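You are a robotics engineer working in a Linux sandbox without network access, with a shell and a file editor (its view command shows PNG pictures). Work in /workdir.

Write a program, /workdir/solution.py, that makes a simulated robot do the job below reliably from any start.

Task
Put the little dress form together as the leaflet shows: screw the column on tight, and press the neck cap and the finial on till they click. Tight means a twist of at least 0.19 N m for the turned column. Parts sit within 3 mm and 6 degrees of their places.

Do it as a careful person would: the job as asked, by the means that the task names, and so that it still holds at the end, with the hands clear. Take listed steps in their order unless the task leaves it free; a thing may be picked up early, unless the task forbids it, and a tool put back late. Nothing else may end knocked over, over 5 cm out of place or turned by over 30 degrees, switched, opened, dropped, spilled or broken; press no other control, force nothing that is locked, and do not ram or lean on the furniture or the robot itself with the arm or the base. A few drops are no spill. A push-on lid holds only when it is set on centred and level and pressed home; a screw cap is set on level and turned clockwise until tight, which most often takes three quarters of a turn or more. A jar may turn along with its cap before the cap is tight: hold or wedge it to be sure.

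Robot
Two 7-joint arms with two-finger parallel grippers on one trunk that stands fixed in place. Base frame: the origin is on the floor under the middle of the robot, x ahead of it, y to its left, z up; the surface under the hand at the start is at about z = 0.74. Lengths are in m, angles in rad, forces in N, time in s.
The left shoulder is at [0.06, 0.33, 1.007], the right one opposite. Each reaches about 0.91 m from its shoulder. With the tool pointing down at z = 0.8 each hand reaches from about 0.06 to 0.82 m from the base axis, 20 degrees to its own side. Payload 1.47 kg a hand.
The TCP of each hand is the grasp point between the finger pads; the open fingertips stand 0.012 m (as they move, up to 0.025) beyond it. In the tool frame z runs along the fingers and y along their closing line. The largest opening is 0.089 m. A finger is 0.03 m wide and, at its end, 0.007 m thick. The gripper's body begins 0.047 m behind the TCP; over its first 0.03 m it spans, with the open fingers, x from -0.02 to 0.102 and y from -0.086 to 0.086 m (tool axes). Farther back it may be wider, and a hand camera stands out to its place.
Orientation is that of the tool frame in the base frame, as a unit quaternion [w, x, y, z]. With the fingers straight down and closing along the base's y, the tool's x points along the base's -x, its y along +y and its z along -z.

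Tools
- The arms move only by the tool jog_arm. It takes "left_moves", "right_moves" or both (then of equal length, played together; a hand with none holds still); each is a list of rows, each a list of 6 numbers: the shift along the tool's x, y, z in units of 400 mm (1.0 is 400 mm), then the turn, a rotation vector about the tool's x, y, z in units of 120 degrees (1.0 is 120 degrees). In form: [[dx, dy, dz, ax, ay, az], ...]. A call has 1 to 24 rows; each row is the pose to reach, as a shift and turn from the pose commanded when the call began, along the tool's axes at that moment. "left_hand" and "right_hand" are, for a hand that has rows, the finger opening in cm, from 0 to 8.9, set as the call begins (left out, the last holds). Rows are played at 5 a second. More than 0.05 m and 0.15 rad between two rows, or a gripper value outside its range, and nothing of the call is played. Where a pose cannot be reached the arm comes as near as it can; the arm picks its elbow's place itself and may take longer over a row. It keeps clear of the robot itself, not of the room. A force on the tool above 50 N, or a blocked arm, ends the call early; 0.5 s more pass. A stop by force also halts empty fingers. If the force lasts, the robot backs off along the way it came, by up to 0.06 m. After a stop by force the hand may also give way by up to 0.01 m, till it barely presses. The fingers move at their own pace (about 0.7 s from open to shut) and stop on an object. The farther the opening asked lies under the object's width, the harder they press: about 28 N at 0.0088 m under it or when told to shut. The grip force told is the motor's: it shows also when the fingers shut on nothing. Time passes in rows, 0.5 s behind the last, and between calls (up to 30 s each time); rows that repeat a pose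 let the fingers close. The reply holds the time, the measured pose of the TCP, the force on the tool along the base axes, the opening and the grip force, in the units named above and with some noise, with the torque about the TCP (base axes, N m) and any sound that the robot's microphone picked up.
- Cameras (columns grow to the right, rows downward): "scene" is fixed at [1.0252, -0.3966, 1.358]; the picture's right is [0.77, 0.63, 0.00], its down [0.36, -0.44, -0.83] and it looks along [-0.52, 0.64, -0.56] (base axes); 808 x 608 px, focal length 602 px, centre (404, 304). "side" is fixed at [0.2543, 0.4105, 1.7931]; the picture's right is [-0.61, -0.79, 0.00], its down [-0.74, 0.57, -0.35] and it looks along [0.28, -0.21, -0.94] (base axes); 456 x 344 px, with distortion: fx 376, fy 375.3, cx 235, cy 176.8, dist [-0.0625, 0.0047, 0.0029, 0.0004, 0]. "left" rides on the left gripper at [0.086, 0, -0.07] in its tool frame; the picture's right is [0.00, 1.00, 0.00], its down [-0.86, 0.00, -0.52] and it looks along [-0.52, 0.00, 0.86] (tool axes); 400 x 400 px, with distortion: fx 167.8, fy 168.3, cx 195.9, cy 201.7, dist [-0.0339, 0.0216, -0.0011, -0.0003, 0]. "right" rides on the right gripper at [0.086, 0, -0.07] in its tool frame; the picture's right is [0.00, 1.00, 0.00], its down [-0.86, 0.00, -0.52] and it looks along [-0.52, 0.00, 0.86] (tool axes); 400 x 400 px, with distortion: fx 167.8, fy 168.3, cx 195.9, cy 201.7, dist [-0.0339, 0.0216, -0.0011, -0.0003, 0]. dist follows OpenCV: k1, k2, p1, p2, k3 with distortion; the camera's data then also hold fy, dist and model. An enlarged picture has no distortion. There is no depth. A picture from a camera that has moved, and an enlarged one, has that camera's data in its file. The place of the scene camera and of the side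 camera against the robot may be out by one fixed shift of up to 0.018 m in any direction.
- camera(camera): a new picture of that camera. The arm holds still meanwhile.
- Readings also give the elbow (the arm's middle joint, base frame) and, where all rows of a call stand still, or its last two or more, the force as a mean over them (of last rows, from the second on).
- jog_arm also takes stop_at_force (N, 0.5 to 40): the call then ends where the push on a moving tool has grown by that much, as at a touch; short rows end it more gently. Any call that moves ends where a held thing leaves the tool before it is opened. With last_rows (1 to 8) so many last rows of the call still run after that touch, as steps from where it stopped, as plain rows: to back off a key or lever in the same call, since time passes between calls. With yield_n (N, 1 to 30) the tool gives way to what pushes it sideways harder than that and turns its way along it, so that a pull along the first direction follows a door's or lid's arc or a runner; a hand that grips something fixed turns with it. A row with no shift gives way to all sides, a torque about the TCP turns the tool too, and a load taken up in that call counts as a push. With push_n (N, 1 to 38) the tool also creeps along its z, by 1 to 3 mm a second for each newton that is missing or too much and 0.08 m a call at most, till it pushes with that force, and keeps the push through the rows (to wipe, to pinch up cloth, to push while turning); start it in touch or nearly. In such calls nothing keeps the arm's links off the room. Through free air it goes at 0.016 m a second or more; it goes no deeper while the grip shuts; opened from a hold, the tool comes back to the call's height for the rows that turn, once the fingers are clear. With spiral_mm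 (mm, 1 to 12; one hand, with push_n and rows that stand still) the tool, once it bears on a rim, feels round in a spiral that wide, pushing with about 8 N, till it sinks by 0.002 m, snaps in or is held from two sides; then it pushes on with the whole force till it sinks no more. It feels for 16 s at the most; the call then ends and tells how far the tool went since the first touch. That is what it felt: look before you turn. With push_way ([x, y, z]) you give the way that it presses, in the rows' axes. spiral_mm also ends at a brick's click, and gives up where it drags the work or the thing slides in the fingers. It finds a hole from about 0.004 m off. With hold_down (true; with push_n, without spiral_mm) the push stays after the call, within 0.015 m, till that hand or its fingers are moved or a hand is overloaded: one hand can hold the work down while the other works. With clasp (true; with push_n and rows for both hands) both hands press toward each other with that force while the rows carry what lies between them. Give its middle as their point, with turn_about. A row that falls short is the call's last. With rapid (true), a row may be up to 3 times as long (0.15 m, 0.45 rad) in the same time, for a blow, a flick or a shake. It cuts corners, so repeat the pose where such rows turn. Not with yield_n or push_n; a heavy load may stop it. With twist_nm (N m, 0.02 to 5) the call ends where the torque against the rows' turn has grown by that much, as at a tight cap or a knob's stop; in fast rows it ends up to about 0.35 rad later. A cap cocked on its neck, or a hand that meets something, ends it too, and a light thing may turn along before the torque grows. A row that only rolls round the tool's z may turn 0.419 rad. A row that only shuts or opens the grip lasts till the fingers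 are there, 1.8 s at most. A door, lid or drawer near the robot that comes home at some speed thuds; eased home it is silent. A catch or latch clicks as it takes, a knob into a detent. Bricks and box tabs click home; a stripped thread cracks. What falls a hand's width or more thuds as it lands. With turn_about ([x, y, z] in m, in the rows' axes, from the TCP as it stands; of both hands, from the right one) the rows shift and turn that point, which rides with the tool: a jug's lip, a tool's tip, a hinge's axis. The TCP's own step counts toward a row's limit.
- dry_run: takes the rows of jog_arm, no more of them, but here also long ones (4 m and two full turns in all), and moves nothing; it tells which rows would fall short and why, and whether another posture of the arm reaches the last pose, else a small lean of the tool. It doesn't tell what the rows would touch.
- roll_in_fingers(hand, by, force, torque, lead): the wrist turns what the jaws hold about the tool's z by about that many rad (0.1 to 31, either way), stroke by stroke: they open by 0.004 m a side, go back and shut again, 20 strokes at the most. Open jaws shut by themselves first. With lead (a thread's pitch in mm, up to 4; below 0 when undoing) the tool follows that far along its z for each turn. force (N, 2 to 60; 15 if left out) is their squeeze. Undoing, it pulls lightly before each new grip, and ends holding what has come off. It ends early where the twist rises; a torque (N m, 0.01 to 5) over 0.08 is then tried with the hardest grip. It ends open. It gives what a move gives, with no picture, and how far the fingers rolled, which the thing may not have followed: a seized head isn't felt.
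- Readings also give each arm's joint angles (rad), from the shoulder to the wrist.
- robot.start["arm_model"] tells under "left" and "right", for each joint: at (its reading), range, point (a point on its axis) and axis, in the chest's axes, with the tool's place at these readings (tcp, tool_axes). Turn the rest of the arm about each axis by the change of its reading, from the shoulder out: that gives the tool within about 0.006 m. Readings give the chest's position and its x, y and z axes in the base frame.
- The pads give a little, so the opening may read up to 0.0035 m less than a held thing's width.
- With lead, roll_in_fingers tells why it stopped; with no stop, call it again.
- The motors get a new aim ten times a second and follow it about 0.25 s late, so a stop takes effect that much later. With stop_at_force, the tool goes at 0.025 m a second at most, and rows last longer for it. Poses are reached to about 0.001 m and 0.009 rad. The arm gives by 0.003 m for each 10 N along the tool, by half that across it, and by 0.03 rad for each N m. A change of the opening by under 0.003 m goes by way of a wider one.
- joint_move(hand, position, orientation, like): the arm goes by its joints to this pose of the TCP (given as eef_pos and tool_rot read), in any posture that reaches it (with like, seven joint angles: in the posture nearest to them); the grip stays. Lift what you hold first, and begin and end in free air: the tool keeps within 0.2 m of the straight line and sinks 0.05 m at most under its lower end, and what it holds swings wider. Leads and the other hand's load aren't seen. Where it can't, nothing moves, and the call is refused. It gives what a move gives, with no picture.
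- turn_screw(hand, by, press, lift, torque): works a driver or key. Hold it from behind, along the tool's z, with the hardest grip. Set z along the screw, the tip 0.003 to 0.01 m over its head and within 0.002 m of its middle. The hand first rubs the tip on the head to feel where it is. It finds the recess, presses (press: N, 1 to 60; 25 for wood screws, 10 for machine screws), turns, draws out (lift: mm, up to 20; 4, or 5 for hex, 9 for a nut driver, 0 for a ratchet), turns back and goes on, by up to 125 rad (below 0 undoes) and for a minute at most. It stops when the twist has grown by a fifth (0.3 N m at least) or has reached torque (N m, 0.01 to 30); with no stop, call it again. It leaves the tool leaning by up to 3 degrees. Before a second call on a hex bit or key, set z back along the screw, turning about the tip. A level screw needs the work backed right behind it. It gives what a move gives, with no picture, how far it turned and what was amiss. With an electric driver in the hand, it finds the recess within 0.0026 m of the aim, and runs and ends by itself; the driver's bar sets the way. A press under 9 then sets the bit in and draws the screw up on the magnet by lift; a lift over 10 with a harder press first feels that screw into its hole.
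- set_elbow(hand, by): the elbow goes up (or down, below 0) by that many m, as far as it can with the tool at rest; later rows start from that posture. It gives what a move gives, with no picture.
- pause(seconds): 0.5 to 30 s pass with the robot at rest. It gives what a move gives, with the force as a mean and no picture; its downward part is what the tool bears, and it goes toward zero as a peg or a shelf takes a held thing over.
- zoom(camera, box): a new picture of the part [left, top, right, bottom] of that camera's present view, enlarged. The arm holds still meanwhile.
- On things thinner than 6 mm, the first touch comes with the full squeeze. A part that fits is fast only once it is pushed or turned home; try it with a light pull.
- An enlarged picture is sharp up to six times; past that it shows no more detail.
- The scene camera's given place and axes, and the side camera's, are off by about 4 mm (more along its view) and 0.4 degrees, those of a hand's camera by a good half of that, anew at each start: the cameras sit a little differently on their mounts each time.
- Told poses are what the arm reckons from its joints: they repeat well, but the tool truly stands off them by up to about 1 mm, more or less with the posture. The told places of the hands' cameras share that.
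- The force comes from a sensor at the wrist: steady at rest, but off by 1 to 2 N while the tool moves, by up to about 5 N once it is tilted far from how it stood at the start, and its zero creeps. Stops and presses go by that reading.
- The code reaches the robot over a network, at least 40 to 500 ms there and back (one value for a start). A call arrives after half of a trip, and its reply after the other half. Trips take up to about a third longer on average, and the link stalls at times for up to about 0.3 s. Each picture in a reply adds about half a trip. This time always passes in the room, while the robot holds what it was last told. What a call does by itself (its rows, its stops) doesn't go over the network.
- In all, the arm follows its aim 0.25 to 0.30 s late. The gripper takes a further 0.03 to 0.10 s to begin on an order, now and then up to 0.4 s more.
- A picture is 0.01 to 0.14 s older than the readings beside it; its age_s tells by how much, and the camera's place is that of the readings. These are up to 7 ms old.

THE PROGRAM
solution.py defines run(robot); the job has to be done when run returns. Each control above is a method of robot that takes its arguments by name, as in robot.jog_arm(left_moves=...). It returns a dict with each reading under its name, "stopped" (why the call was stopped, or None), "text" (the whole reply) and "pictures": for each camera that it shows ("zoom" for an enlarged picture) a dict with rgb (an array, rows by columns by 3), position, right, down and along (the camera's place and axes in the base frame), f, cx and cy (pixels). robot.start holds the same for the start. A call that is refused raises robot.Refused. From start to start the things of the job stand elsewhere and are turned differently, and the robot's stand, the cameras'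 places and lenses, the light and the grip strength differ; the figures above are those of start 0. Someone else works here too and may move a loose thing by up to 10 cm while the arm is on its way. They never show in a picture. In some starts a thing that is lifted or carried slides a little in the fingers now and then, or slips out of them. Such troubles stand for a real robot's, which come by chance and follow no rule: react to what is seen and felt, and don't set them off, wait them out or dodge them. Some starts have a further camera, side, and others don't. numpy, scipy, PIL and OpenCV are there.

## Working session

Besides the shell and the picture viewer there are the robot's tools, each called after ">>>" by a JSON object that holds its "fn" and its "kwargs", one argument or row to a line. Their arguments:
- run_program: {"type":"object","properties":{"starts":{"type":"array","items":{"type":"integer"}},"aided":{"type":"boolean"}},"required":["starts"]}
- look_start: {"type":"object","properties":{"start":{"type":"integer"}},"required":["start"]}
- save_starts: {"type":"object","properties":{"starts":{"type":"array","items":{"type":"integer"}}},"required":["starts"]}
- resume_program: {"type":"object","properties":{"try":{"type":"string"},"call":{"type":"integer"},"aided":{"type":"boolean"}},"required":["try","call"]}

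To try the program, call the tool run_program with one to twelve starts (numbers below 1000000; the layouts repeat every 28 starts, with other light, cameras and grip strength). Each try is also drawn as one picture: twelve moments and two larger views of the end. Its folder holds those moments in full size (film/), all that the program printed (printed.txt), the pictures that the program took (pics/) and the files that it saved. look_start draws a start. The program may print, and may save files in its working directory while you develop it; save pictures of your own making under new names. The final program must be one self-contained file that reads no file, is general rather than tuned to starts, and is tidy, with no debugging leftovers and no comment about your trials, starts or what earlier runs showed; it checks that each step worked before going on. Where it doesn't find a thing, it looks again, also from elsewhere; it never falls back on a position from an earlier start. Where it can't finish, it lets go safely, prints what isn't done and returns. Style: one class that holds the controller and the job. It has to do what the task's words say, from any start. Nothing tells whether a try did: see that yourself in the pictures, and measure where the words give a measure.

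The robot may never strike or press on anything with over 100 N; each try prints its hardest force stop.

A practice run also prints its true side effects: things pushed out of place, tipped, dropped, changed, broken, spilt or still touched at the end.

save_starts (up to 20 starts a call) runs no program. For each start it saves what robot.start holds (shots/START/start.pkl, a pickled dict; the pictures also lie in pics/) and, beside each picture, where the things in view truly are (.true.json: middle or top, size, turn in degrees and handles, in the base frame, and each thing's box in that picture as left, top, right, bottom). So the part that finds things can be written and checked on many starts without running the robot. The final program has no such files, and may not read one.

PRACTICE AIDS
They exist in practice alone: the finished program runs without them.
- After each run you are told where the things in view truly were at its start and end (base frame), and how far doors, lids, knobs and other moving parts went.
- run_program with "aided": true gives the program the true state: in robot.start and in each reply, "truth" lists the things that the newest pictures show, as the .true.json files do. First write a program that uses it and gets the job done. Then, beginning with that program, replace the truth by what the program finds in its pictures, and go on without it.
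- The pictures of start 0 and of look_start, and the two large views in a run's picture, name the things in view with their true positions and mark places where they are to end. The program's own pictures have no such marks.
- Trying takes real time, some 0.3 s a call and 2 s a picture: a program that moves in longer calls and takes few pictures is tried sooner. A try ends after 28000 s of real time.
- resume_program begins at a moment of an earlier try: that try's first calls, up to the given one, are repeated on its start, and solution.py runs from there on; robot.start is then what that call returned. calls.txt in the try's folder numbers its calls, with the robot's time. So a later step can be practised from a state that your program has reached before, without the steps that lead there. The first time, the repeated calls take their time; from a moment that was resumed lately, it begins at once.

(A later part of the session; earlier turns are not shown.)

```bash
cd /workdir && cat src/f_job.py
```

```text
    # ------------------------------------------------------------ picking up

    def plan(self, item, to_seat):
        """A grasp that takes a part to its seat if that can be done, or else to a better place or attitude; or None."""
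        lean = lean_of(item.pose)
        lean = min(lean, np.pi - lean) if item.either_end else lean
        if is_foot(item) and (abs(item.pose[2, 1]) > 0.7 or lean > 135 * DEG):
            aims = {hand: self.aim_in_air(item, hand) for hand in SIDES}
            return cheapest(self.grasp(item, aim, hands=[hand]) for hand, aim in aims.items() if aim)
        aims = [self.aim_at_seat(item)] if to_seat and not (item.stuff == 'linen' and lean > 20 * DEG) else []
        aims += [self.aim_aside(item)]
        if lean > 120 * DEG and item.ways is None:
            aims += [self.aim_aside(item, tipped(item, 90 * DEG))]
        options = list(product(((0,), CANTS), aims))
        if 60 * DEG < lean < 120 * DEG:
            options.append(((0,), self.aim_aside(item, tipped(item, 40 * DEG if item.high[2] < 10 * MM else lean))))
        return next(filter(None, (self.grasp(item, aim, cants) for cants, aim in options)), None)

    def neighbours(self, item):
        """The loose parts nearest to a part, which could be set aside."""
        loose = [other for other in self.parts[self.placed:] if other is not item and other.pose is not None]
        return sorted((other for other in loose if other.stuff != 'steel'),
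                      key=lambda other: length(middle_of(other) - middle_of(item)))[:4]

    def plan_or_clear(self, item, to_seat):
        """A plan for a part; where a neighbour leaves no room for any, that one is set aside first."""
        grasp = self.plan(item, to_seat)
        if grasp:
            return grasp
        for other in () if self.reserved else self.neighbours(item):
            pose, other.pose = other.pose, None
            grasp, other.pose = self.plan(item, False), pose
            if grasp:
                self.make_way(other, grasp)
        self.lose(item)
        raise Setback(f'there is no way to take the {item.name}')

    def make_way(self, other, grasp):
        """Set aside a part that is in the way of a grasp; the step then begins anew."""
        self.reserved = [posed(make_hand(grasp.item.width + SLACK), grasp.tool)]
        try:
            self.carry(other, to_seat=False)
        finally:
            self.reserved = []
        raise Setback(f'the {other.name} was in the way of the {grasp.item.name}')

    def approach(self, item, to_seat):
        """Bring the open hand before a part, seen from two sides; gives the grasp, or None if plans have changed."""
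        grasp = self.plan_or_clear(item, to_seat)
        self.use(grasp.hand)
        corners = apply(item.pose, item.points)
        top = np.r_[middle_of(item)[:2], corners[:, 2].max()]
        self.travel(self.viewpoint(top, grasp.tool, 0.13), item.width + SLACK)
        view = self.look(corners, 35 * MM)
        guesses = self.recognise(item, view)
        if not guesses:
            self.give_up_place(item)
        self.touch_up(view, but=item)
        grasp = self.plan_or_clear(item, to_seat)
        if grasp.hand != self.hand:
            return None
        self.travel(backed(grasp.tool, STANDOFF))
        before = item.pose
        if not self.confirm(item, guesses, [view, self.look(apply(item.pose, item.points), 8 * MM)]):
            return None
        grasp.tool = item.pose @ inverse(before) @ grasp.tool
        return grasp

    def close_on(self, item, tool):
        """Go round a part from the stand-off and shut the fingers on it."""
        self.refusals.append((self.hand, tool))
        self.move_exactly(backed(tool, STANDOFF - 5 * MM))
        for force, step in ((5, 5 * MM), (7, 2.5 * MM)):
            if length((self.tool() - tool)[:3, 3]) > 3 * MM:
                self.feel(tool, force, step)
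        if length((self.tool() - tool)[:3, 3]) > 3 * MM:
            raise Setback(f'the fingers met something on their way round the {item.name}')
        self.move_exactly(tool)
        self.set_fingers(0)
        if not -4.5 * MM < self.opening() - item.width < 3 * MM:
            self.set_fingers(item.width + SLACK)
            raise Setback(f'the fingers did not close on the {item.name} as they should')
        self.refusals.pop()

    def take(self, grasp):
        self.close_on(grasp.item, grasp.tool)
        miss = inverse(self.tool()) @ grasp.tool
        self.held, self.hold = grasp.item, frame(miss[:3, 3] * (1, 0, 1), turn(turn_of(miss) * Y)) @ grasp.hold
        self.held.pose = self.tool() @ self.hold

    def check_hold(self):
        self.measure_hold(self.look(apply(self.held.pose, self.held.points), 10 * MM))

    def lift(self):
        """Lift the held part, right off the stand if it is there, and see how it sits in the fingers."""
        item = self.held
        on_stand = self.placed and length((item.pose - self.site)[:2, 3]) < 8 * MM
        rise = max(LIFT, TABLE + item.mouth + HOVER - item.pose[2, 3] if on_stand else 0)
        self.move(shifted(self.tool(), Z * rise), step=0.01)
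        self.check_hold()

    def hand_over(self, aim):
        """Pass the held foot to the other hand, which gives it the rest of a quarter turn; gives that hand's aim."""
        foot, goal = self.held, self.goal_for(aim)
        self.travel(goal @ inverse(self.hold))
        self.check_hold()
        onward = self.aim_aside(foot, None if goal[2, 2] > 0 else [turn(X * way * np.pi / 2) for way in (-1, 1)])
        with self.other_hand_at_work():
            grasp = self.grasp(foot, onward, hands=[self.hand])
            if not grasp:
                raise Setback(f'the {self.hand} hand cannot take the {foot.name} over')
            self.travel(backed(grasp.tool, STANDOFF), foot.width + SLACK)
            self.take(grasp)
        with suppress(Setback):
            self.let_go(foot)
            self.park()
        self.hand, self.held = grasp.hand, foot
        self.check_hold()
        return onward

    # ------------------------------------------------------------ putting down

    def goal_for(self, aim):
        goal = self.placing(self.hand, self.held, self.hold, aim, leave=1)[1]
        if goal is None:
            raise Setback(f'the {self.held.name} cannot be put there as it is held')
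        return goal

    def above(self, goal):
        return self.held.pose[2, 3] - goal[2, 3]

    def let_go(self, item):
        self.held = None
        self.set_fingers(item.width + SLACK)
        self.move(backed(self.tool(), STANDOFF), step=0.015)

    def set_down(self, aim):
        """Stand the held part on the mat."""
        item, goal = self.held, self.goal_for(aim)
        self.travel(shifted(goal, Z * HOVER) @ inverse(self.hold))
        with suppress(Setback):
            self.check_hold()
        if np.isfinite(strain(goal @ inverse(self.hold), self.shoulders[self.hand], leave=1)):
            self.move_exactly(shifted(goal, Z * HOVER) @ inverse(self.hold))
        self.feel(shifted(self.tool(), -Z * (self.above(goal) + 8 * MM)), 3, step=1.5 * MM)
        if self.above(goal) > 7 * MM:
            self.move(shifted(self.tool(), Z * LIFT))
            self.cluttered.append(posed(item, goal))
            raise Setback(f'something lies where the {item.name} was to stand')
        item.pose = shifted(goal, (item.pose - goal)[:3, 3] * (1, 1, 0))
        self.let_go(item)

    def find_stand(self, guide, like):
        """Look down on the stand, and for it round about if it has been moved; gives the view."""
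        foot = self.parts[0]
        for spin in (0, 0.6, -0.6):
            top = apply(guide.pose, Z * guide.high[2])
            self.travel(self.viewpoint(top, spun(like, spin), 0.13))
            view = self.look(np.vstack([apply(foot.pose, foot.points), top]), 10 * MM)
            there = self.placed > 6 or self.find_foot([view])
            if there and (guide is foot or self.find_guide(guide, [view])):
                return view
            middle = foot.pose[:3, 3] + Z * (top[2] - TABLE) / 2
            inward = unit((self.shoulders[self.hand] - middle) * (1, 1, 0))
            self.travel(self.viewpoint(middle + 0.08 * inward, like, 0.25))
            self.find_feet_again(self.look(middle[None], 0.2), 0.11)
        raise Setback('the stand is not as it was left')

    def line_up(self):
        """Bring the held part just over its seat, as seen from there; gives that seat."""
        item, foot = self.held, self.parts[0]
        guide, rise = self.parts[item.guide], Z * (item.mouth - item.seat + HOVER)
        above = self.find_stand(guide, self.goal_for(self.aim_at_seat(item)) @ inverse(self.hold))
        goal = self.goal_for(self.aim_at_seat(item))
        way = heading(goal[:3, 0]) - heading(foot.pose[:3, 0])
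        self.travel(shifted(goal, rise) @ inverse(self.hold))
        for _ in range(3):
            head = guide.points[guide.points[:, 2] > guide.high[2] - 0.042]
            view = self.look(np.vstack([apply(item.pose, item.points), apply(guide.pose, head)]), 8 * MM)
            self.measure_hold(view)
            view.hand[-1].pose = item.pose
            if not (self.find_foot([above, view], 2 * MM) if guide is foot else self.find_guide(guide, [above, view])):
                raise Setback('the stand has shifted')
            goal = self.seat_of(item, heading(foot.pose[:3, 0]) + way)
            if length(item.pose[:3, 3] - goal[:3, 3] - rise) < 4 * MM and lean_of(item.pose) < 3 * DEG:
                break
            self.move(shifted(goal, rise) @ inverse(self.hold), step=0.01)
        return goal

    def lower(self, goal):
        """Lower the held part onto its seat, feeling round for the way in if it meets the rim."""
        item, tool = self.held, goal @ inverse(self.hold)
        depth, aside = item.mouth - item.seat, unit(tool[:3, 1] * (1, 1, 0))
        for x, y in ((0, 0), (1.8, 0), (-1.8, 0), (0, 1.8), (0, -1.8),
                     (3.2, 1.8), (-3.2, -1.8), (-3.2, 1.8), (3.2, -1.8)):
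            offset = (x * np.cross(Z, aside) + y * aside) * MM
            self.move_exactly(shifted(tool, offset + Z * (depth + 4 * MM)))
            bottom = shifted(tool, offset - Z * 8 * MM)
            self.feel(bottom, 4)
            if self.above(goal) < depth - 3.2 * MM:
                break
            self.move(shifted(self.tool(), Z * (depth + 4 * MM - self.above(goal))))
        else:
            raise Setback(f'the {item.name} does not go on')
        for force in (7, 11):
            if self.above(goal) > (5.5 * MM if item.joint else 1.5 * MM):
                self.feel(bottom, force, step=1.5 * MM)

    def put_on(self):
        """Take the held part to the stand and lower it there, with a fresh look if it does not go on."""
        for chances in (2, 1, 0):
            try:
                return self.lower(self.line_up())
            except Setback:
                if self.held:
                    self.move(shifted(self.tool(), Z * (LIFT + (self.held.mouth - self.held.seat) / 2)))
                if not (self.held and chances):
                    raise

    def check_seated(self, item):
        """See that a part that has been let go sits where it should."""
        guide = self.parts[item.guide or 0]
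        view = self.look(np.vstack([apply(other.pose, other.points) for other in (item, guide)]), 10 * MM)
        if item is not guide:
            self.find_guide(guide, [view])
            item.pose = self.seat_of(item, heading(item.pose[:3, 0]))
        spread = (3, 3, 0.5) if item is guide else (0.7, 0.7, 3)
        result = fit(item, item.pose, [view], leeway(spread, (0.3, 0.3, 3)), self.known(), 3 * MM)
        raised, item.pose = (result.pose - item.pose)[2, 3], result.pose
        if result.score < 0.35 or not (item is guide or self.sits(item)):
            self.lose(item)
            raise Setback(f'the {item.name} does not sit right')
        item.pose = shifted(item.pose, -Z * raised)

    # ------------------------------------------------------------ fastening

    def press(self):
        """Press the held part home; tells whether it has clicked."""
        for force in (18, 28):
            if 'snap' not in self.heard:
                self.feel(shifted(self.tool(), -Z * (3 + 0.45 * force) * MM), force, step=MM)
        self.move(shifted(self.tool(), Z * 0.25 * MM * max(self.read('wrist_force')[2] - 2, 0)))
        return 'snap' in self.heard

    def straighten(self):
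        """The pole has some play: if the form leans, bring its top back over its feet."""
        lean = (self.parts[0].pose - self.held.pose)[:3, 3] * (1, 1, 0)
        if 2 * MM < length(lean) < 8 * MM:
            self.move(shifted(self.tool(), lean), step=MM)
            for item in self.parts[6:self.placed]:
                item.pose = shifted(item.pose, lean)

    def round_column(self, hand, angle=0):
        """A hand's pose, upright round the column, at an angle from the middle of its roll."""
        place = apply(self.parts[3].pose, Z * (22 * MM + finger_reach(self.parts[3].width)))
        return aimed(place, heading(place - self.shoulders[hand]) - angle)

    def steadying_grasp(self, hands=tuple(SIDES), without=()):
        """The best grasp on a foot that leaves the other hand room to turn the column; None if there is none."""
        grasps = []
        for turner, holder in permutations(SIDES):
            tool, shoulder = self.round_column(turner), self.shoulders[turner]
            if holder in hands and np.isfinite(strain(backed(tool, STANDOFF), shoulder)):
                wrist = wrist_of(tool, shoulder)
                arm = make_arm(tool, None, wrist, elbow_of(wrist, shoulder))
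                grasps += [self.grasp(foot, None, hands=[holder], things=self.known(foot, *without) + arm)
                           for foot in self.parts[:2]]
        return cheapest(grasps)

    def hold_stand(self):
        """Take hold of a foot, if there is room for that or can be made; tells whether it is held."""
        column, grasp = self.parts[3], self.steadying_grasp()
        if not grasp:
            for other in self.neighbours(column):
                if grasp := self.steadying_grasp(without=[other]):
                    self.make_way(other, grasp)
            return False
        self.use(grasp.hand)
        self.find_stand(column, grasp.tool)
        grasp = self.steadying_grasp([self.hand])
        if not grasp:
            raise Setback('the stand has turned')
        self.travel(backed(grasp.tool, STANDOFF), grasp.item.width + SLACK)
        self.close_on(grasp.item, grasp.tool)
        return True

    def free_sector(self):
        """The widest range of angles through which the hand may roll round the column, and one to come and go at."""
        points, width = cloud_of(self.known(*self.parts[:self.placed])), self.parts[3].width + SLACK
        angles = np.arange(-24, 25) * 0.1
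        free = [self.room(self.hand, [self.round_column(self.hand, angle)], width, points) > 7 * MM for angle in angles]
        first, end = max(np.flatnonzero(np.diff(np.r_[0, free, 0])).reshape(-1, 2), key=np.ptp, default=(0, 0))
        if end - first < 6:
            raise Setback('there is no room to turn the column')
        tools = [self.round_column(self.hand, angle) for angle in angles[first:end]]
        rooms = [self.room(self.hand, [backed(tool, 0.03 * k) for k in range(4)], width, points) for tool in tools]
        return angles[first], angles[end - 1], angles[first + np.argmax(rooms - 3 * MM * abs(angles[first:end]))]

    def stroke(self, end, twists, enough, push):
        """Turn the column on till the hand has this yaw; once it is snug, go in small steps and note each twist.

        Tells whether the twist has been enough twice.
        """
        zero, steps, tight = self.read('wrist_torque')[2], 6 * bool(twists), False
        while (left := self.stance()[5] - end) > 0.04 and steps < 22 and not tight:
            if steps:
                self.roll(0.04, 0.03, **push)
                twist = abs(self.read('wrist_torque')[2] - zero)
                twists += [twist] * bool(twist > 0.07)
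                steps, tight = steps + (1 if twist > 0.07 else -1), np.greater_equal(twists, enough).sum() > 1
            else:
                steps = 6 * bool(self.roll(min(left, 1.9), 0.08, twist_nm=0.08, **push))
        if push:
            self.roll(0, push_n=1)
        return tight

    def turn_tight(self, push):
        """Turn the column, stroke by stroke, till it is tight; a smaller margin will do if the fingers slip."""
        column, (back, on, start) = self.parts[3], self.free_sector()
        above = self.find_stand(column, self.round_column(self.hand, start))
        self.travel(backed(self.round_column(self.hand, start), STANDOFF), column.width + SLACK)
        self.find_guide(column, [above, self.look(apply(column.pose, column.points), 8 * MM)])
        self.close_on(column, self.round_column(self.hand, start))
        middle, run, stalls, twists = self.stance()[5] + start, 0, 0, []
        while not self.stroke(middle - on, twists, max(TIGHT - 0.006 * stalls, 0.2), push):
            run, stalls = run + on - back, stalls + (max(twists, default=0) > 0.15)
            if run > 50 or stalls > 8:
                raise Setback('the column does not get tight')
            self.set_fingers(column.width + 10 * MM)
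            self.roll(self.stance()[5] - middle + back)
            self.set_fingers(0)
        self.tight, column.pose = True, self.seat_of(column, 0)
        self.set_fingers(column.width + SLACK)
        self.roll(self.stance()[5] - middle + start)
        self.move(backed(self.tool(), STANDOFF), step=0.015)

    def screw(self):
        """Screw the column tight while the other hand holds a foot or, failing that, while pressing the stand down."""
        if self.hold_stand():
            with self.other_hand_at_work():
                self.turn_tight({})
                self.park()
            self.let_go(self.parts[0])
        else:
            self.use(min(SIDES, key=lambda hand: length(self.shoulders[hand] - self.site[:3, 3])))
            self.turn_tight({'push_n': 22})

    def finish(self, again=False):
        """Let go of the part that has been lowered onto the stand, once it has clicked if it should.

        One that sits right and has twice been pressed in full is home, though no click was heard.
        """
        item = self.held
        home = item.joint != 'snap' or self.press() or again
        if home and item.joint == 'snap':
            self.straighten()
        seat = self.seat_of(item, heading(item.pose[:3, 0]))
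        self.held, item.pose = None, shifted(seat, Z * self.above(seat) * (item.joint == 'thread'))
        if not home:
            self.lose(item)
            raise Setback(f'the {item.name} did not click')
        self.placed += bool(item.joint)
        self.let_go(item)
        if not item.joint:
            self.check_seated(item)
            self.placed += 1

    # ------------------------------------------------------------ the whole

    def carry(self, item, to_seat):
        """Take a part one stage on: to its seat, or to a place on the mat."""
        if self.sits(item) and item.joint != 'snap':
            self.placed += 1
            return
        grasp = self.approach(item, to_seat)
        if not grasp:
            return
        sitting = self.sits(item)
        self.take(grasp)
        if sitting:
            return self.finish(again=True)
        self.heard = ''
        self.lift()
        if grasp.aim.kind != 'seat':
            self.set_down(self.hand_over(grasp.aim) if grasp.aim.kind == 'air' else grasp.aim)
        elif item.guide is None:
            self.set_down(grasp.aim)
            self.check_seated(item)
            self.placed += 1
        else:
            self.put_on()
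            self.finish()

    def start_stand(self):
        """Choose and clear a site, and put the studded foot there."""
        foot = self.parts[0]
        in_the_way = self.choose_site()
        if in_the_way:
            self.carry(in_the_way[0], to_seat=False)
        elif length((self.site - foot.pose)[:2, 3]) > MM or lean_of(foot.pose) > 1.5 * DEG:
            self.carry(foot, to_seat=True)
        else:
            self.placed = 1

    def draw_back(self):
        self.held = None
        self.set_fingers(self.opening() + 10 * MM)
        self.feel(backed(self.tool(), STANDOFF), 12, step=5 * MM)
        self.feel(shifted(self.tool(), Z * 15 * MM), 8, step=5 * MM)

    def put_down_somehow(self, item):
        """Stand the held part on the mat, or else lay it down as it is held, if need be right where it is."""
        with suppress(Setback):
            return self.set_down(self.aim_aside(item))
        with suppress(Setback):
            if self.held:
                self.set_down(self.aim_aside(item, [item.pose[:3, :3]]))
        with suppress(Setback):
            if self.held:
                self.feel(shifted(self.tool(), Z * (TABLE - apply(item.pose, item.points)[:, 2].min())), 3)
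        self.held = None
        if item.pose is not None:
            self.lose(item)

    def recover(self):
        """After a setback: put down what is held, open the hands and draw them back."""
        both = not self.resting(self.other_hand())
        if both:
            with self.other_hand_at_work(), suppress(Setback):
                self.draw_back()
        if self.held:
            self.put_down_somehow(self.held)
        with suppress(Setback):
            self.draw_back()
            self.call('pause', seconds=1)
        for hand in 2 * self.hands() if both else ():
            self.hand = hand
            with suppress(Setback):
                self.park()

    def get_ready(self):
        for hand in SIDES:
            self.hand = hand
            goal = frame(self.rest_of(hand)[:3, 3], self.tool()[:3, :3])
            self.go_by_joints(goal, self.plain_way(goal)[0])
        for hand in SIDES:
            self.hand = hand
            self.park()

    def advance(self):
        if all(item.pose is None for item in self.parts):
            self.get_ready()
            self.survey()
        elif self.missing:
            item = self.missing.pop()
            if item.pose is None:
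                self.search(item)
        elif self.placed == 4 and not self.tight:
            self.screw()
        elif self.parts[self.placed].pose is None:
            self.search(self.parts[self.placed])
        elif self.placed:
            self.carry(self.parts[self.placed], to_seat=True)
        else:
            self.start_stand()

    def assemble(self):
        tries = Counter()
        while self.placed < len(self.parts) and tries[self.placed, self.tight] < 24:
            stage = self.placed, self.tight
            tries[stage] += 1
            try:
                self.advance()
            except (Setback, LookupError, TypeError, ValueError, cv2.error) as setback:
                print(f'Setback: {setback}.')
                tries[stage] += tries[stage, str(setback)]
                tries[stage, str(setback)] += 1
                self.recover()
        with suppress(Setback):
            self.park()
        left = ['screwing the column tight'] * (not self.tight) + [item.name for item in self.parts[self.placed:]]
        print(f'Not done: {", ".join(left)}.' if left else 'The dress form is together.')


def run(robot):
    DressFormJob(robot).assemble()
```

```bash
cd /workdir && cat src/e_seeing.py
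```

```text
    # ------------------------------------------------------------ what is where

    def known(self, *but):
        """The things whose places are known, other than the given ones and what a hand holds."""
        skip = [item.name for item in (*but, self.held) if item]
        arm = [] if self.resting(self.other_hand()) else self.other_arm()
        things = [*self.parts, *self.boards, self.leaflet, *arm]
        return [item for item in things if item.pose is not None and item.name not in skip]

    def obstacles(self):
        """Points on all that the hand at work could run into."""
        return cloud_of(self.known() + (self.other_arm() if self.resting(self.other_hand()) else []))

    def lose(self, item):
        item.last_seen, item.pose = middle_of(item), None
        self.missing.append(item)

    def give_up_place(self, item):
        self.mirages.append((item.name, middle_of(item)))
        self.lose(item)
        raise Setback(f'the {item.name} is not where it was seen')

    def floor(self, points, margin=0.0):
        """The height of the mat or a board under each point."""
        height = np.full(points.shape[:-1], TABLE)
        for board in self.boards:
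            if board.pose is not None:
                out = abs((points - board.pose[:3, 3]) @ board.pose[:3, :2]) - board.high[:2]
                height[np.maximum(out[..., 0], out[..., 1]) < margin] = TABLE + BOARD
        return height

    def settled(self, item, axes, spot):
        """The pose of a thing that rests in this attitude with its middle over a spot."""
        pose = frame(spot - axes @ item.centre, axes)
        points = apply(pose, item.points)
        under = self.floor(points) if item.ways is None and 0.2 < lean_of(pose) < 0.6 else self.floor(spot[None])
        return shifted(pose, Z * (under - points[:, 2]).max())

    def along_ray(self, item, axes, view, pixel):
        """The resting pose in this attitude whose middle shows at a pixel."""
        height = TABLE + item.centre[2]
        for _ in range(3):
            pose = self.settled(item, axes, on_level(view, pixel, height))
            height = apply(pose, item.centre)[2]
        return shifted(pose, on_level(view, pixel, height) - apply(pose, item.centre))

    def guesses(self, item, view, pixel, radius):
        """The few resting poses that best cover a part's material near a pixel."""
        poses, step = [], 4 if item.stuff == 'steel' else 10 if item.radius > 0.05 else 20
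        for rest in item.rests:
            level = abs(np.sin(rest)) < 0.01
            ends_alike = level and is_foot(item) or item.stuff == 'steel'
            yaws = np.arange(0, 1 if level and item.ways is None else 180 if ends_alike else 360, step) * DEG
            poses += [self.along_ray(item, turn(Z * yaw) @ turn(X * rest), view, pixel) for yaw in yaws]
        found, kept = match(item, poses, view, self.known(item, *self.boards), radius), []
        for guess in found:
            twin = any(apart(item, guess.pose, other.pose) < DEG *
                       (20 if lean_of(guess.pose) * lean_of(other.pose) < 1e-6 else 50) for other in kept)
            if guess.overlap > max(0.4, 0.8 * found[0].overlap) and not twin:
                pixel = project(view, apply(guess.pose, item.centre))
                kept.append(Record(pose=self.along_ray(item, guess.pose[:3, :3], view, pixel), overlap=guess.overlap))
        upright, leaning = ([guess for guess in kept if (lean_of(guess.pose) > DEG) == leans]
                            for leans in (False, True))
        return upright[:3] + leaning[:3]

    def judge(self, item, guess, views):
        """Fit a guess as resting squarely and, if that is clearly better, as leaning on something."""
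        others, reach = self.known(item), max(2 * MM, item.radius / 12)
        best = square = fit(item, guess.pose, views, leeway((5, 5, 0.7), (0.2, 0.2, 10)), others, reach)
        if square.score < (0.55 if item.stuff == 'steel' else 0.8):
            loose = fit(item, square.pose, views, leeway((5, 5, 3), (8, 8, 10)), others, reach)
            loose.pose = shifted(loose.pose, Z * max(0, TABLE - apply(loose.pose, item.points)[:, 2].min()))
            best = loose if loose.score > square.score + 0.1 else square
        best.guess = Record(pose=square.pose, overlap=guess.overlap)
        best.worth = best.merit * np.sqrt(guess.overlap * min(1, 0.3 + best.seen))
        best.worth *= 1 if lean_of(best.pose) < 0.1 else 0.88
        return best

    def sightings(self, group, view):
        """For each patch of a view, what it could be among a group of parts of one material."""
        for pixel, count in blobs(view, group[0].stuff, self.known(*self.boards), self.table):
            spot = on_level(view, pixel, TABLE + 0.015)
            area, found = count * (length(spot - view.eye) / view.f) ** 2, []
            in_reach = min(length((spot - shoulder)[:2]) for shoulder in self.shoulders.values()) < 0.86
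            for item in group if in_reach else ():
                sides = np.sort(item.high - item.low)
                if 0.2 * sides[0] * sides[1] < area < 5 * sides[1] * sides[2] + 0.004 * (item.stuff == 'wood'):
                    radius = max(0.6 * item.radius, min(1.5 * np.sqrt(area) - item.radius, 0.06))
                    guesses = self.guesses(item, view, pixel, radius)
                    found += [(item, self.judge(item, guess, [view])) for guess in guesses]
            if found:
                yield found

    def cross_check(self, item, result, views):
        """The worth of a sighting over all the views that should show it; each may be a little off."""
        fits = [fit(item, result.pose, [view], leeway((3, 3, 1), 1), self.known(item), 5 * MM) for view in views]
        shares = [f.seen * share_in(view, posed(item, f.pose)) ** 2 for f, view in zip(fits, views)]
        merits = [f.merit / result.merit for f in fits]
        doubts = sum(length(place - apply(result.pose, item.centre)) < 0.015
                     for name, place in self.mirages if name == item.name)
        return result.worth * np.average([*merits, 0.8], weights=[*shares, 0.2]) * 0.7 ** doubts

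    def detect(self, views, wanted):
        """Look for the wanted parts all over these views."""
        for item in wanted:
            item.pose = None
        for names in KINDS:
            group, found = [item for item in wanted if item.name.endswith(names)], []
            for view in views if group else ():
                for patch in self.sightings(group, view):
                    top = max(result.worth for _, result in patch)
                    found += [(self.cross_check(item, result, views) * (result.worth / top) ** 2, item, result.pose)
                              for item, result in patch if result.worth > max(0.25, 0.6 * top)]
            for worth, item, pose in sorted(found, key=lambda f: -f[0]):
                taken = any(outside(other, apply(inverse(other.pose) @ pose, item.centre[None]))[0] < 4 * MM
                            for other in self.parts if other.pose is not None and other is not self.held)
                if item.pose is None and not taken and worth > 0.25:
                    item.pose = pose

    def find_fixtures(self, views, wide_views):
        """Find the table's edges, the boards, the leaflet and the pole in its holder."""
        self.table = extent_of(views + wide_views)
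        mat, pole = mat_map(views + wide_views), self.parts[4]
        patch = find_patch(mat, self.leaflet.low[:2], (0.21, -0.06), np.arange(-150, -30, 2) * DEG, open_behind=True)
        if patch.score > 0.6:
            firmness = leeway((10, 10, 0.3), (0.05, 0.05, 2))
            self.leaflet.pose = fit(self.leaflet, patch.pose, wide_views, firmness, reach=20 * MM).pose
        for board, quarters in zip(self.boards, ((0, 1, 2, 3), (0, 2))):
            patch = find_patch(mat, board.low[:2], board.high[:2], np.arange(0, 360 / len(quarters), 3) * DEG)
            board.pose, found = None, []
            for view, quarter in product(views if patch.score > 0.4 else (), quarters):
                result = fit(board, spun(patch.pose, quarter * np.pi / 2), [view],
                             leeway((6, 6, 0.5), (0.05, 0.05, 3)), self.known(), 7 * MM)
                result.worth = result.score * result.seen * share_in(view, posed(board, result.pose))
                if len(quarters) == 4:
                    result.pole = fit(pole, result.pose @ HOLDER, [view],
                                      leeway((1.5, 1.5, 0.5), 0.5), [posed(board, result.pose)], 2 * MM)
                    result.worth *= result.pole.score
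                found.append(result)
            if found:
                best = max(found, key=lambda f: f.worth)
                board.pose = best.pose
                if len(quarters) == 4:
                    pole.pose = best.pole.pose

    # ------------------------------------------------------------ looking

    def enlarge(self, box):
        picture = self.call('zoom', camera=self.hand, box=[int(side) for side in box])['pictures']['zoom']
        right, down, along, position = (self.tool() @ self.cameras[self.hand].mount)[:3].T
        return dict(picture, position=position, right=right, down=down, along=along)

    def view_of(self, picture):
        view = make_view(picture, self.cameras[self.hand].mat)
        view.hand = [posed(make_fingers(self.held.width if self.held else self.opening()), self.tool())]
        view.hand += [posed(self.held, self.held.pose)] if self.held else []
        view.boards = [board for board in self.boards if board.pose is not None]
        return view

    def look(self, points, margin):
        """An enlarged view of these points and a margin round them."""
        camera = self.cameras[self.hand]
        lens, local = camera.lens, apply(inverse(self.tool() @ camera.mount), points)
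        depth = np.maximum(local[:, 2:], 0.04)
        rays = np.clip(local[:, :2] / depth, -1.1, 1.1)
        spread = (rays ** 2).sum(1, keepdims=True)
        bulge = 1 + lens['dist'][0] * spread + lens['dist'][1] * spread ** 2
        pixels = rays * bulge * lens['f'] + (lens['cx'], lens['cy'])
        low, high = (pixels - margin * lens['f'] / depth).min(0), (pixels + margin * lens['f'] / depth).max(0)
        size = len(lens['rgb'])
        half = int(np.clip((high - low).max() / 2, size / 12 + 1, size / 3))
        middle = np.clip((low + high) / 2, half, size - half).round()
        return self.view_of(self.enlarge([*middle - half, *middle + half]))

    def calibrate(self):
        """Find how the camera truly sits, from where it shows the fingers; gives a wide view as well."""
        camera = self.cameras[self.hand]
        self.travel(aimed((0.55, 0.22 * SIDES[self.hand], 1.06), 0) @ frame(axes=turn(Y * 0.7)), 0.089)
        wide = self.enlarge([0, 0, *camera.lens['rgb'].shape[1::-1]])
        camera.mat = mat_tint(wide['rgb'])
        tool, fingers = self.tool(), make_fingers(self.opening())
        view, seen = self.look(apply(tool, [(0.008, 0, 0.012)]), 0.065), tool
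        for reach in (9, 2.5, 1):
            seen = fit(fingers, seen, [view], leeway(3, 0.01), reach=reach * MM).pose
        camera.mount = shifted(camera.mount, fingers.centre - apply(inverse(tool) @ seen, fingers.centre))
        return self.view_of(wide)

    def overview(self, places):
        """Views of the table from these places: x, y, z, yaw and tilt, as they are for the left hand."""
        views, side, lens = [], SIDES[self.hand], self.cameras[self.hand].lens
        tile, middle = int(0.75 * lens['f']), int(lens['cx'])
        for x, y, z, yaw, tilt in places:
            ahead = np.clip(self.table[0, 0] - 0.44, 0, 0.07)
            tool = aimed((x + ahead, y * side, z), yaw * side) @ frame(axes=turn(Y * tilt))
            if self.room(self.hand, [tool], self.opening(), cloud_of(self.known())) > 20 * MM:
                self.travel(tool)
                corners = product((middle - tile + 2, middle), (0, tile - 2))
                views.append(self.view_of(stitch([self.enlarge((u, v, u + tile, v + tile)) for u, v in corners])))
        return views

    def hands(self):
        return sorted(SIDES, key=lambda hand: hand != self.hand)

    def survey(self):
        views, wide_views = [], []
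        for hand in self.hands():
            self.use(hand)
            wide_views.append(self.calibrate())
            views += self.overview(SURVEYS[0])
        self.find_fixtures(views, wide_views)
        self.detect(views, [item for item in self.parts if item.stuff != 'steel'])
        self.missing = [item for item in self.parts if item.pose is None]

    def look_toward(self, point, distance, margin):
        """A view of a point from above and a little to the robot's side."""
        out = unit((point - self.shoulders[self.hand]) * (1, 1, 0))
        self.travel(self.viewpoint(point - 0.3 * distance * out, aimed(point, heading(out)), distance))
        return self.look(point[None], margin)

    def find_among(self, item, poses):
        """See whether a part stands in one of these poses, which are all near the first."""
        view = self.look_toward(apply(poses[0], item.centre), 0.12 + 1.5 * item.radius, 0.03 + item.radius)
        best = max((fit(item, pose, [view], leeway((1.5, 1.5, 2), (1, 1, 5)), self.known()) for pose in poses),
                   key=lambda result: result.merit)
        if best.merit > 0.5:
            item.pose = best.pose

    def sockets(self, item):
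        """Poses into which a part may have dropped: onto its guide, perhaps askew, or back into its holder."""
        if self.placed and item is self.parts[self.placed]:
            yaws = np.arange(0, 1 if item.ways is None else 180 if is_foot(item) else 360, 10) * DEG
            rises = (0, 20 * MM) if is_foot(item) else (3 * MM * bool(item.joint),)
            yield [shifted(self.seat_of(item, yaw), Z * rise) for yaw, rise in product(yaws, rises)]
        if item.stuff == 'steel' and self.boards[0].pose is not None:
            yield [self.boards[0].pose @ HOLDER]

    def search(self, item):
        """Find a part again: on the stand, round where it was last, then all over the table from several places."""
        spot, item.last_seen = item.last_seen, None
        if spot is not None:
            for poses in self.sockets(item):
                with suppress(Setback):
                    if item.pose is None and length(spot[:2] - poses[0][:2, 3]) < 0.04:
                        self.find_among(item, poses)
            with suppress(Setback):
                if item.pose is None:
                    self.detect([self.look_toward(np.r_[spot[:2], TABLE + 0.02], 0.26, 0.17)], [item])
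                if item.pose is None and item.stuff == 'steel':
                    offsets = product((0, -7, 7, -14, 14), repeat=2)
                    self.find_among(item, [self.settled(item, np.eye(3), spot + MM * np.r_[xy, 0]) for xy in offsets])
        for places in SURVEYS:
            if item.pose is None:
                loose = [other for other in self.parts[self.placed:] if other.stuff != 'steel' or other is item]
                views = []
                for hand in self.hands():
                    self.use(hand)
                    views += self.overview(places)
                before = [other.pose for other in loose]
                self.detect(views, loose)
                for other, pose in zip(loose, before):
                    other.pose = pose if other.pose is None else other.pose
        if item.pose is None:
            raise Setback(f'the {item.name} is nowhere to be seen')

    def touch_up(self, view, but):
        """Correct the places of the loose things that a close view shows."""
        for item in self.known(but, self.leaflet, *self.parts[:self.placed]):
            if share_in(view, item) > 0.3:
                result = fit(item, item.pose, [view], leeway((3, 3, 0.3), (0.1, 0.1, 1)), self.known(item), 5 * MM)
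                if result.score > 0.55 and result.seen > 0.5:
                    item.pose = result.pose

    def recognise(self, item, view):
        """How a part may lie, best first, if a close view shows it where it is thought to be."""
        pose, item.pose = item.pose, None
        pixel, radius = project(view, apply(pose, item.centre)), max(12 * MM, 0.3 * item.radius)
        if item.stuff == 'steel' and abs(pose[2, 2]) > 0.9:
            found = [self.judge(item, Record(pose=shifted(pose, MM * np.r_[offset, 0]), overlap=1), [view])
                     for offset in product((-4, 0, 4), repeat=2)]
            rivals = []
        else:
            if self.placed and length((pose - self.site)[:2, 3]) < 0.02:
                guesses = [Record(pose=pose, overlap=1)]
            else:
                guesses = match(item, [pose], view, self.known(*self.boards), radius)
            guesses += self.guesses(item, view, pixel, radius)
            found = [self.judge(item, guess, [view]) for guess in guesses]
            names = next(names for names in KINDS if item.name.endswith(names))
            rivals = [(self.judge(other, guess, [view]), other) for other in self.parts[self.placed:]
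                      if other is not item and other.name.endswith(names)
                      for guess in self.guesses(other, view, pixel, radius)]
        found.sort(key=lambda result: -result.worth)
        result, rival = max(rivals, key=lambda rival: rival[0].worth, default=(Record(worth=0), None))
        if result.worth > max(0.4, 1.2 * found[0].worth):
            item.pose, rival.pose = rival.pose, result.pose
            raise Setback(f'what was taken for the {item.name} is the {rival.name}')
        item.pose = found[0].pose if found[0].worth > 0.35 else pose
        return [result.guess for result in found[:4] if result.worth > max(0.35, 0.7 * found[0].worth)]

    def confirm(self, item, guesses, views):
        """Settle how a part lies from two views; tells whether it is as the first guess had it."""
        found = [self.judge(item, guess, views) for guess in guesses]
        best = max(found, key=lambda result: result.worth * (1.06 if result is found[0] else 1))
        if fit(item, best.pose, views[-1:], leeway(0.5, 0.5), self.known(item), 1.5 * MM).score < 0.3:
            self.give_up_place(item)
        same = best is found[0] and apart(item, best.pose, item.pose) < 8 * DEG
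        item.pose = best.pose
        return same

    def measure_hold(self, view):
        """Find how the held part sits in the fingers; it may have slid down or swung about their closing line."""
        item, tool, others = self.held, self.tool(), self.known()
        pose, closing = tool @ self.hold, tool[:3, 1]
        line = np.vstack(item.grips)
        pad = line[length(apply(self.hold, line) - Z * (finger_reach(item.width) - 8 * MM)).argmin()]
        down = unit(closing * closing[2] - Z)
        shifts = leeway((0.5, 0.3, 3), 1, np.c_[np.cross(closing, down), closing, down])[:3, :3]

        def attempt(start, swung, reach):
            spin, axis = (2, start[:3, 2]) if item.stuff == 'linen' else (0.2, tool[:3, 2])
            firmness = leeway(1, (0.2, swung, spin), np.c_[np.cross(closing, axis), closing, axis])
            firmness[:3, :3] = shifts
            return fit(item, start, [view], firmness, others, reach, pivot=pad)

        best = attempt(pose, 0.3, 2.5 * MM)
        loose = [attempt(best.pose, 6, 2.5 * MM)]
        if best.score < 0.7:
            loose += [attempt(shifted(turned(pose, closing * angle, apply(pose, pad)), down * slide), 6, 3 * MM)
                      for angle, slide in product(np.array([0, -8, 8, -20, 20, -40, 40]) * DEG, (0, 4 * MM, 9 * MM))]
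        other = max(loose, key=lambda result: result.score * min(1, 2 * result.seen))
        best = other if other.score > best.score + 0.06 else best
        if best.score < 0.3:
            raise Setback(f'the {item.name} does not show in the fingers as it should')
        self.hold, item.pose = inverse(tool) @ best.pose, best.pose

    def find_foot(self, views, reach=5 * MM):
        """Fit the studded foot and move the whole stand with it; tells whether it was there."""
        foot = self.parts[0]
        result = fit(foot, foot.pose, views, leeway((3, 3, 0.4), (0.05, 0.05, 3)), self.known(), reach)
        if result.score > 0.45:
            self.move_stand(result.pose)
        return result.score > 0.45

    def move_stand(self, pose):
        change = pose @ inverse(self.parts[0].pose)
        for item in self.parts[:self.placed]:
            item.pose = change @ item.pose
        self.site = pose

    def find_guide(self, guide, views):
        firmness = leeway((1.5, 1.5, 0.6 if self.tight or not guide.joint else 2), (0.1, 0.1, 2))
        result = fit(guide, guide.pose, views, firmness, self.known(), 3 * MM, pivot=Z * guide.high[2])
        if result.score > 0.35:
            guide.pose = result.pose
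        return result.score > 0.35

    def find_feet_again(self, view, radius):
        """Move the stand to where a wide view shows its feet."""
        foot = self.parts[0]
        poses = [spun(foot.pose, angle) for angle in np.arange(-40, 41, 5) * DEG]
        others = self.known(*self.boards, *self.parts[:self.placed])
        found = match(self.cross if self.placed > 1 else foot, poses, view, others, radius)
        if found[0].overlap > 0.3:
            self.move_stand(found[0].pose)
```

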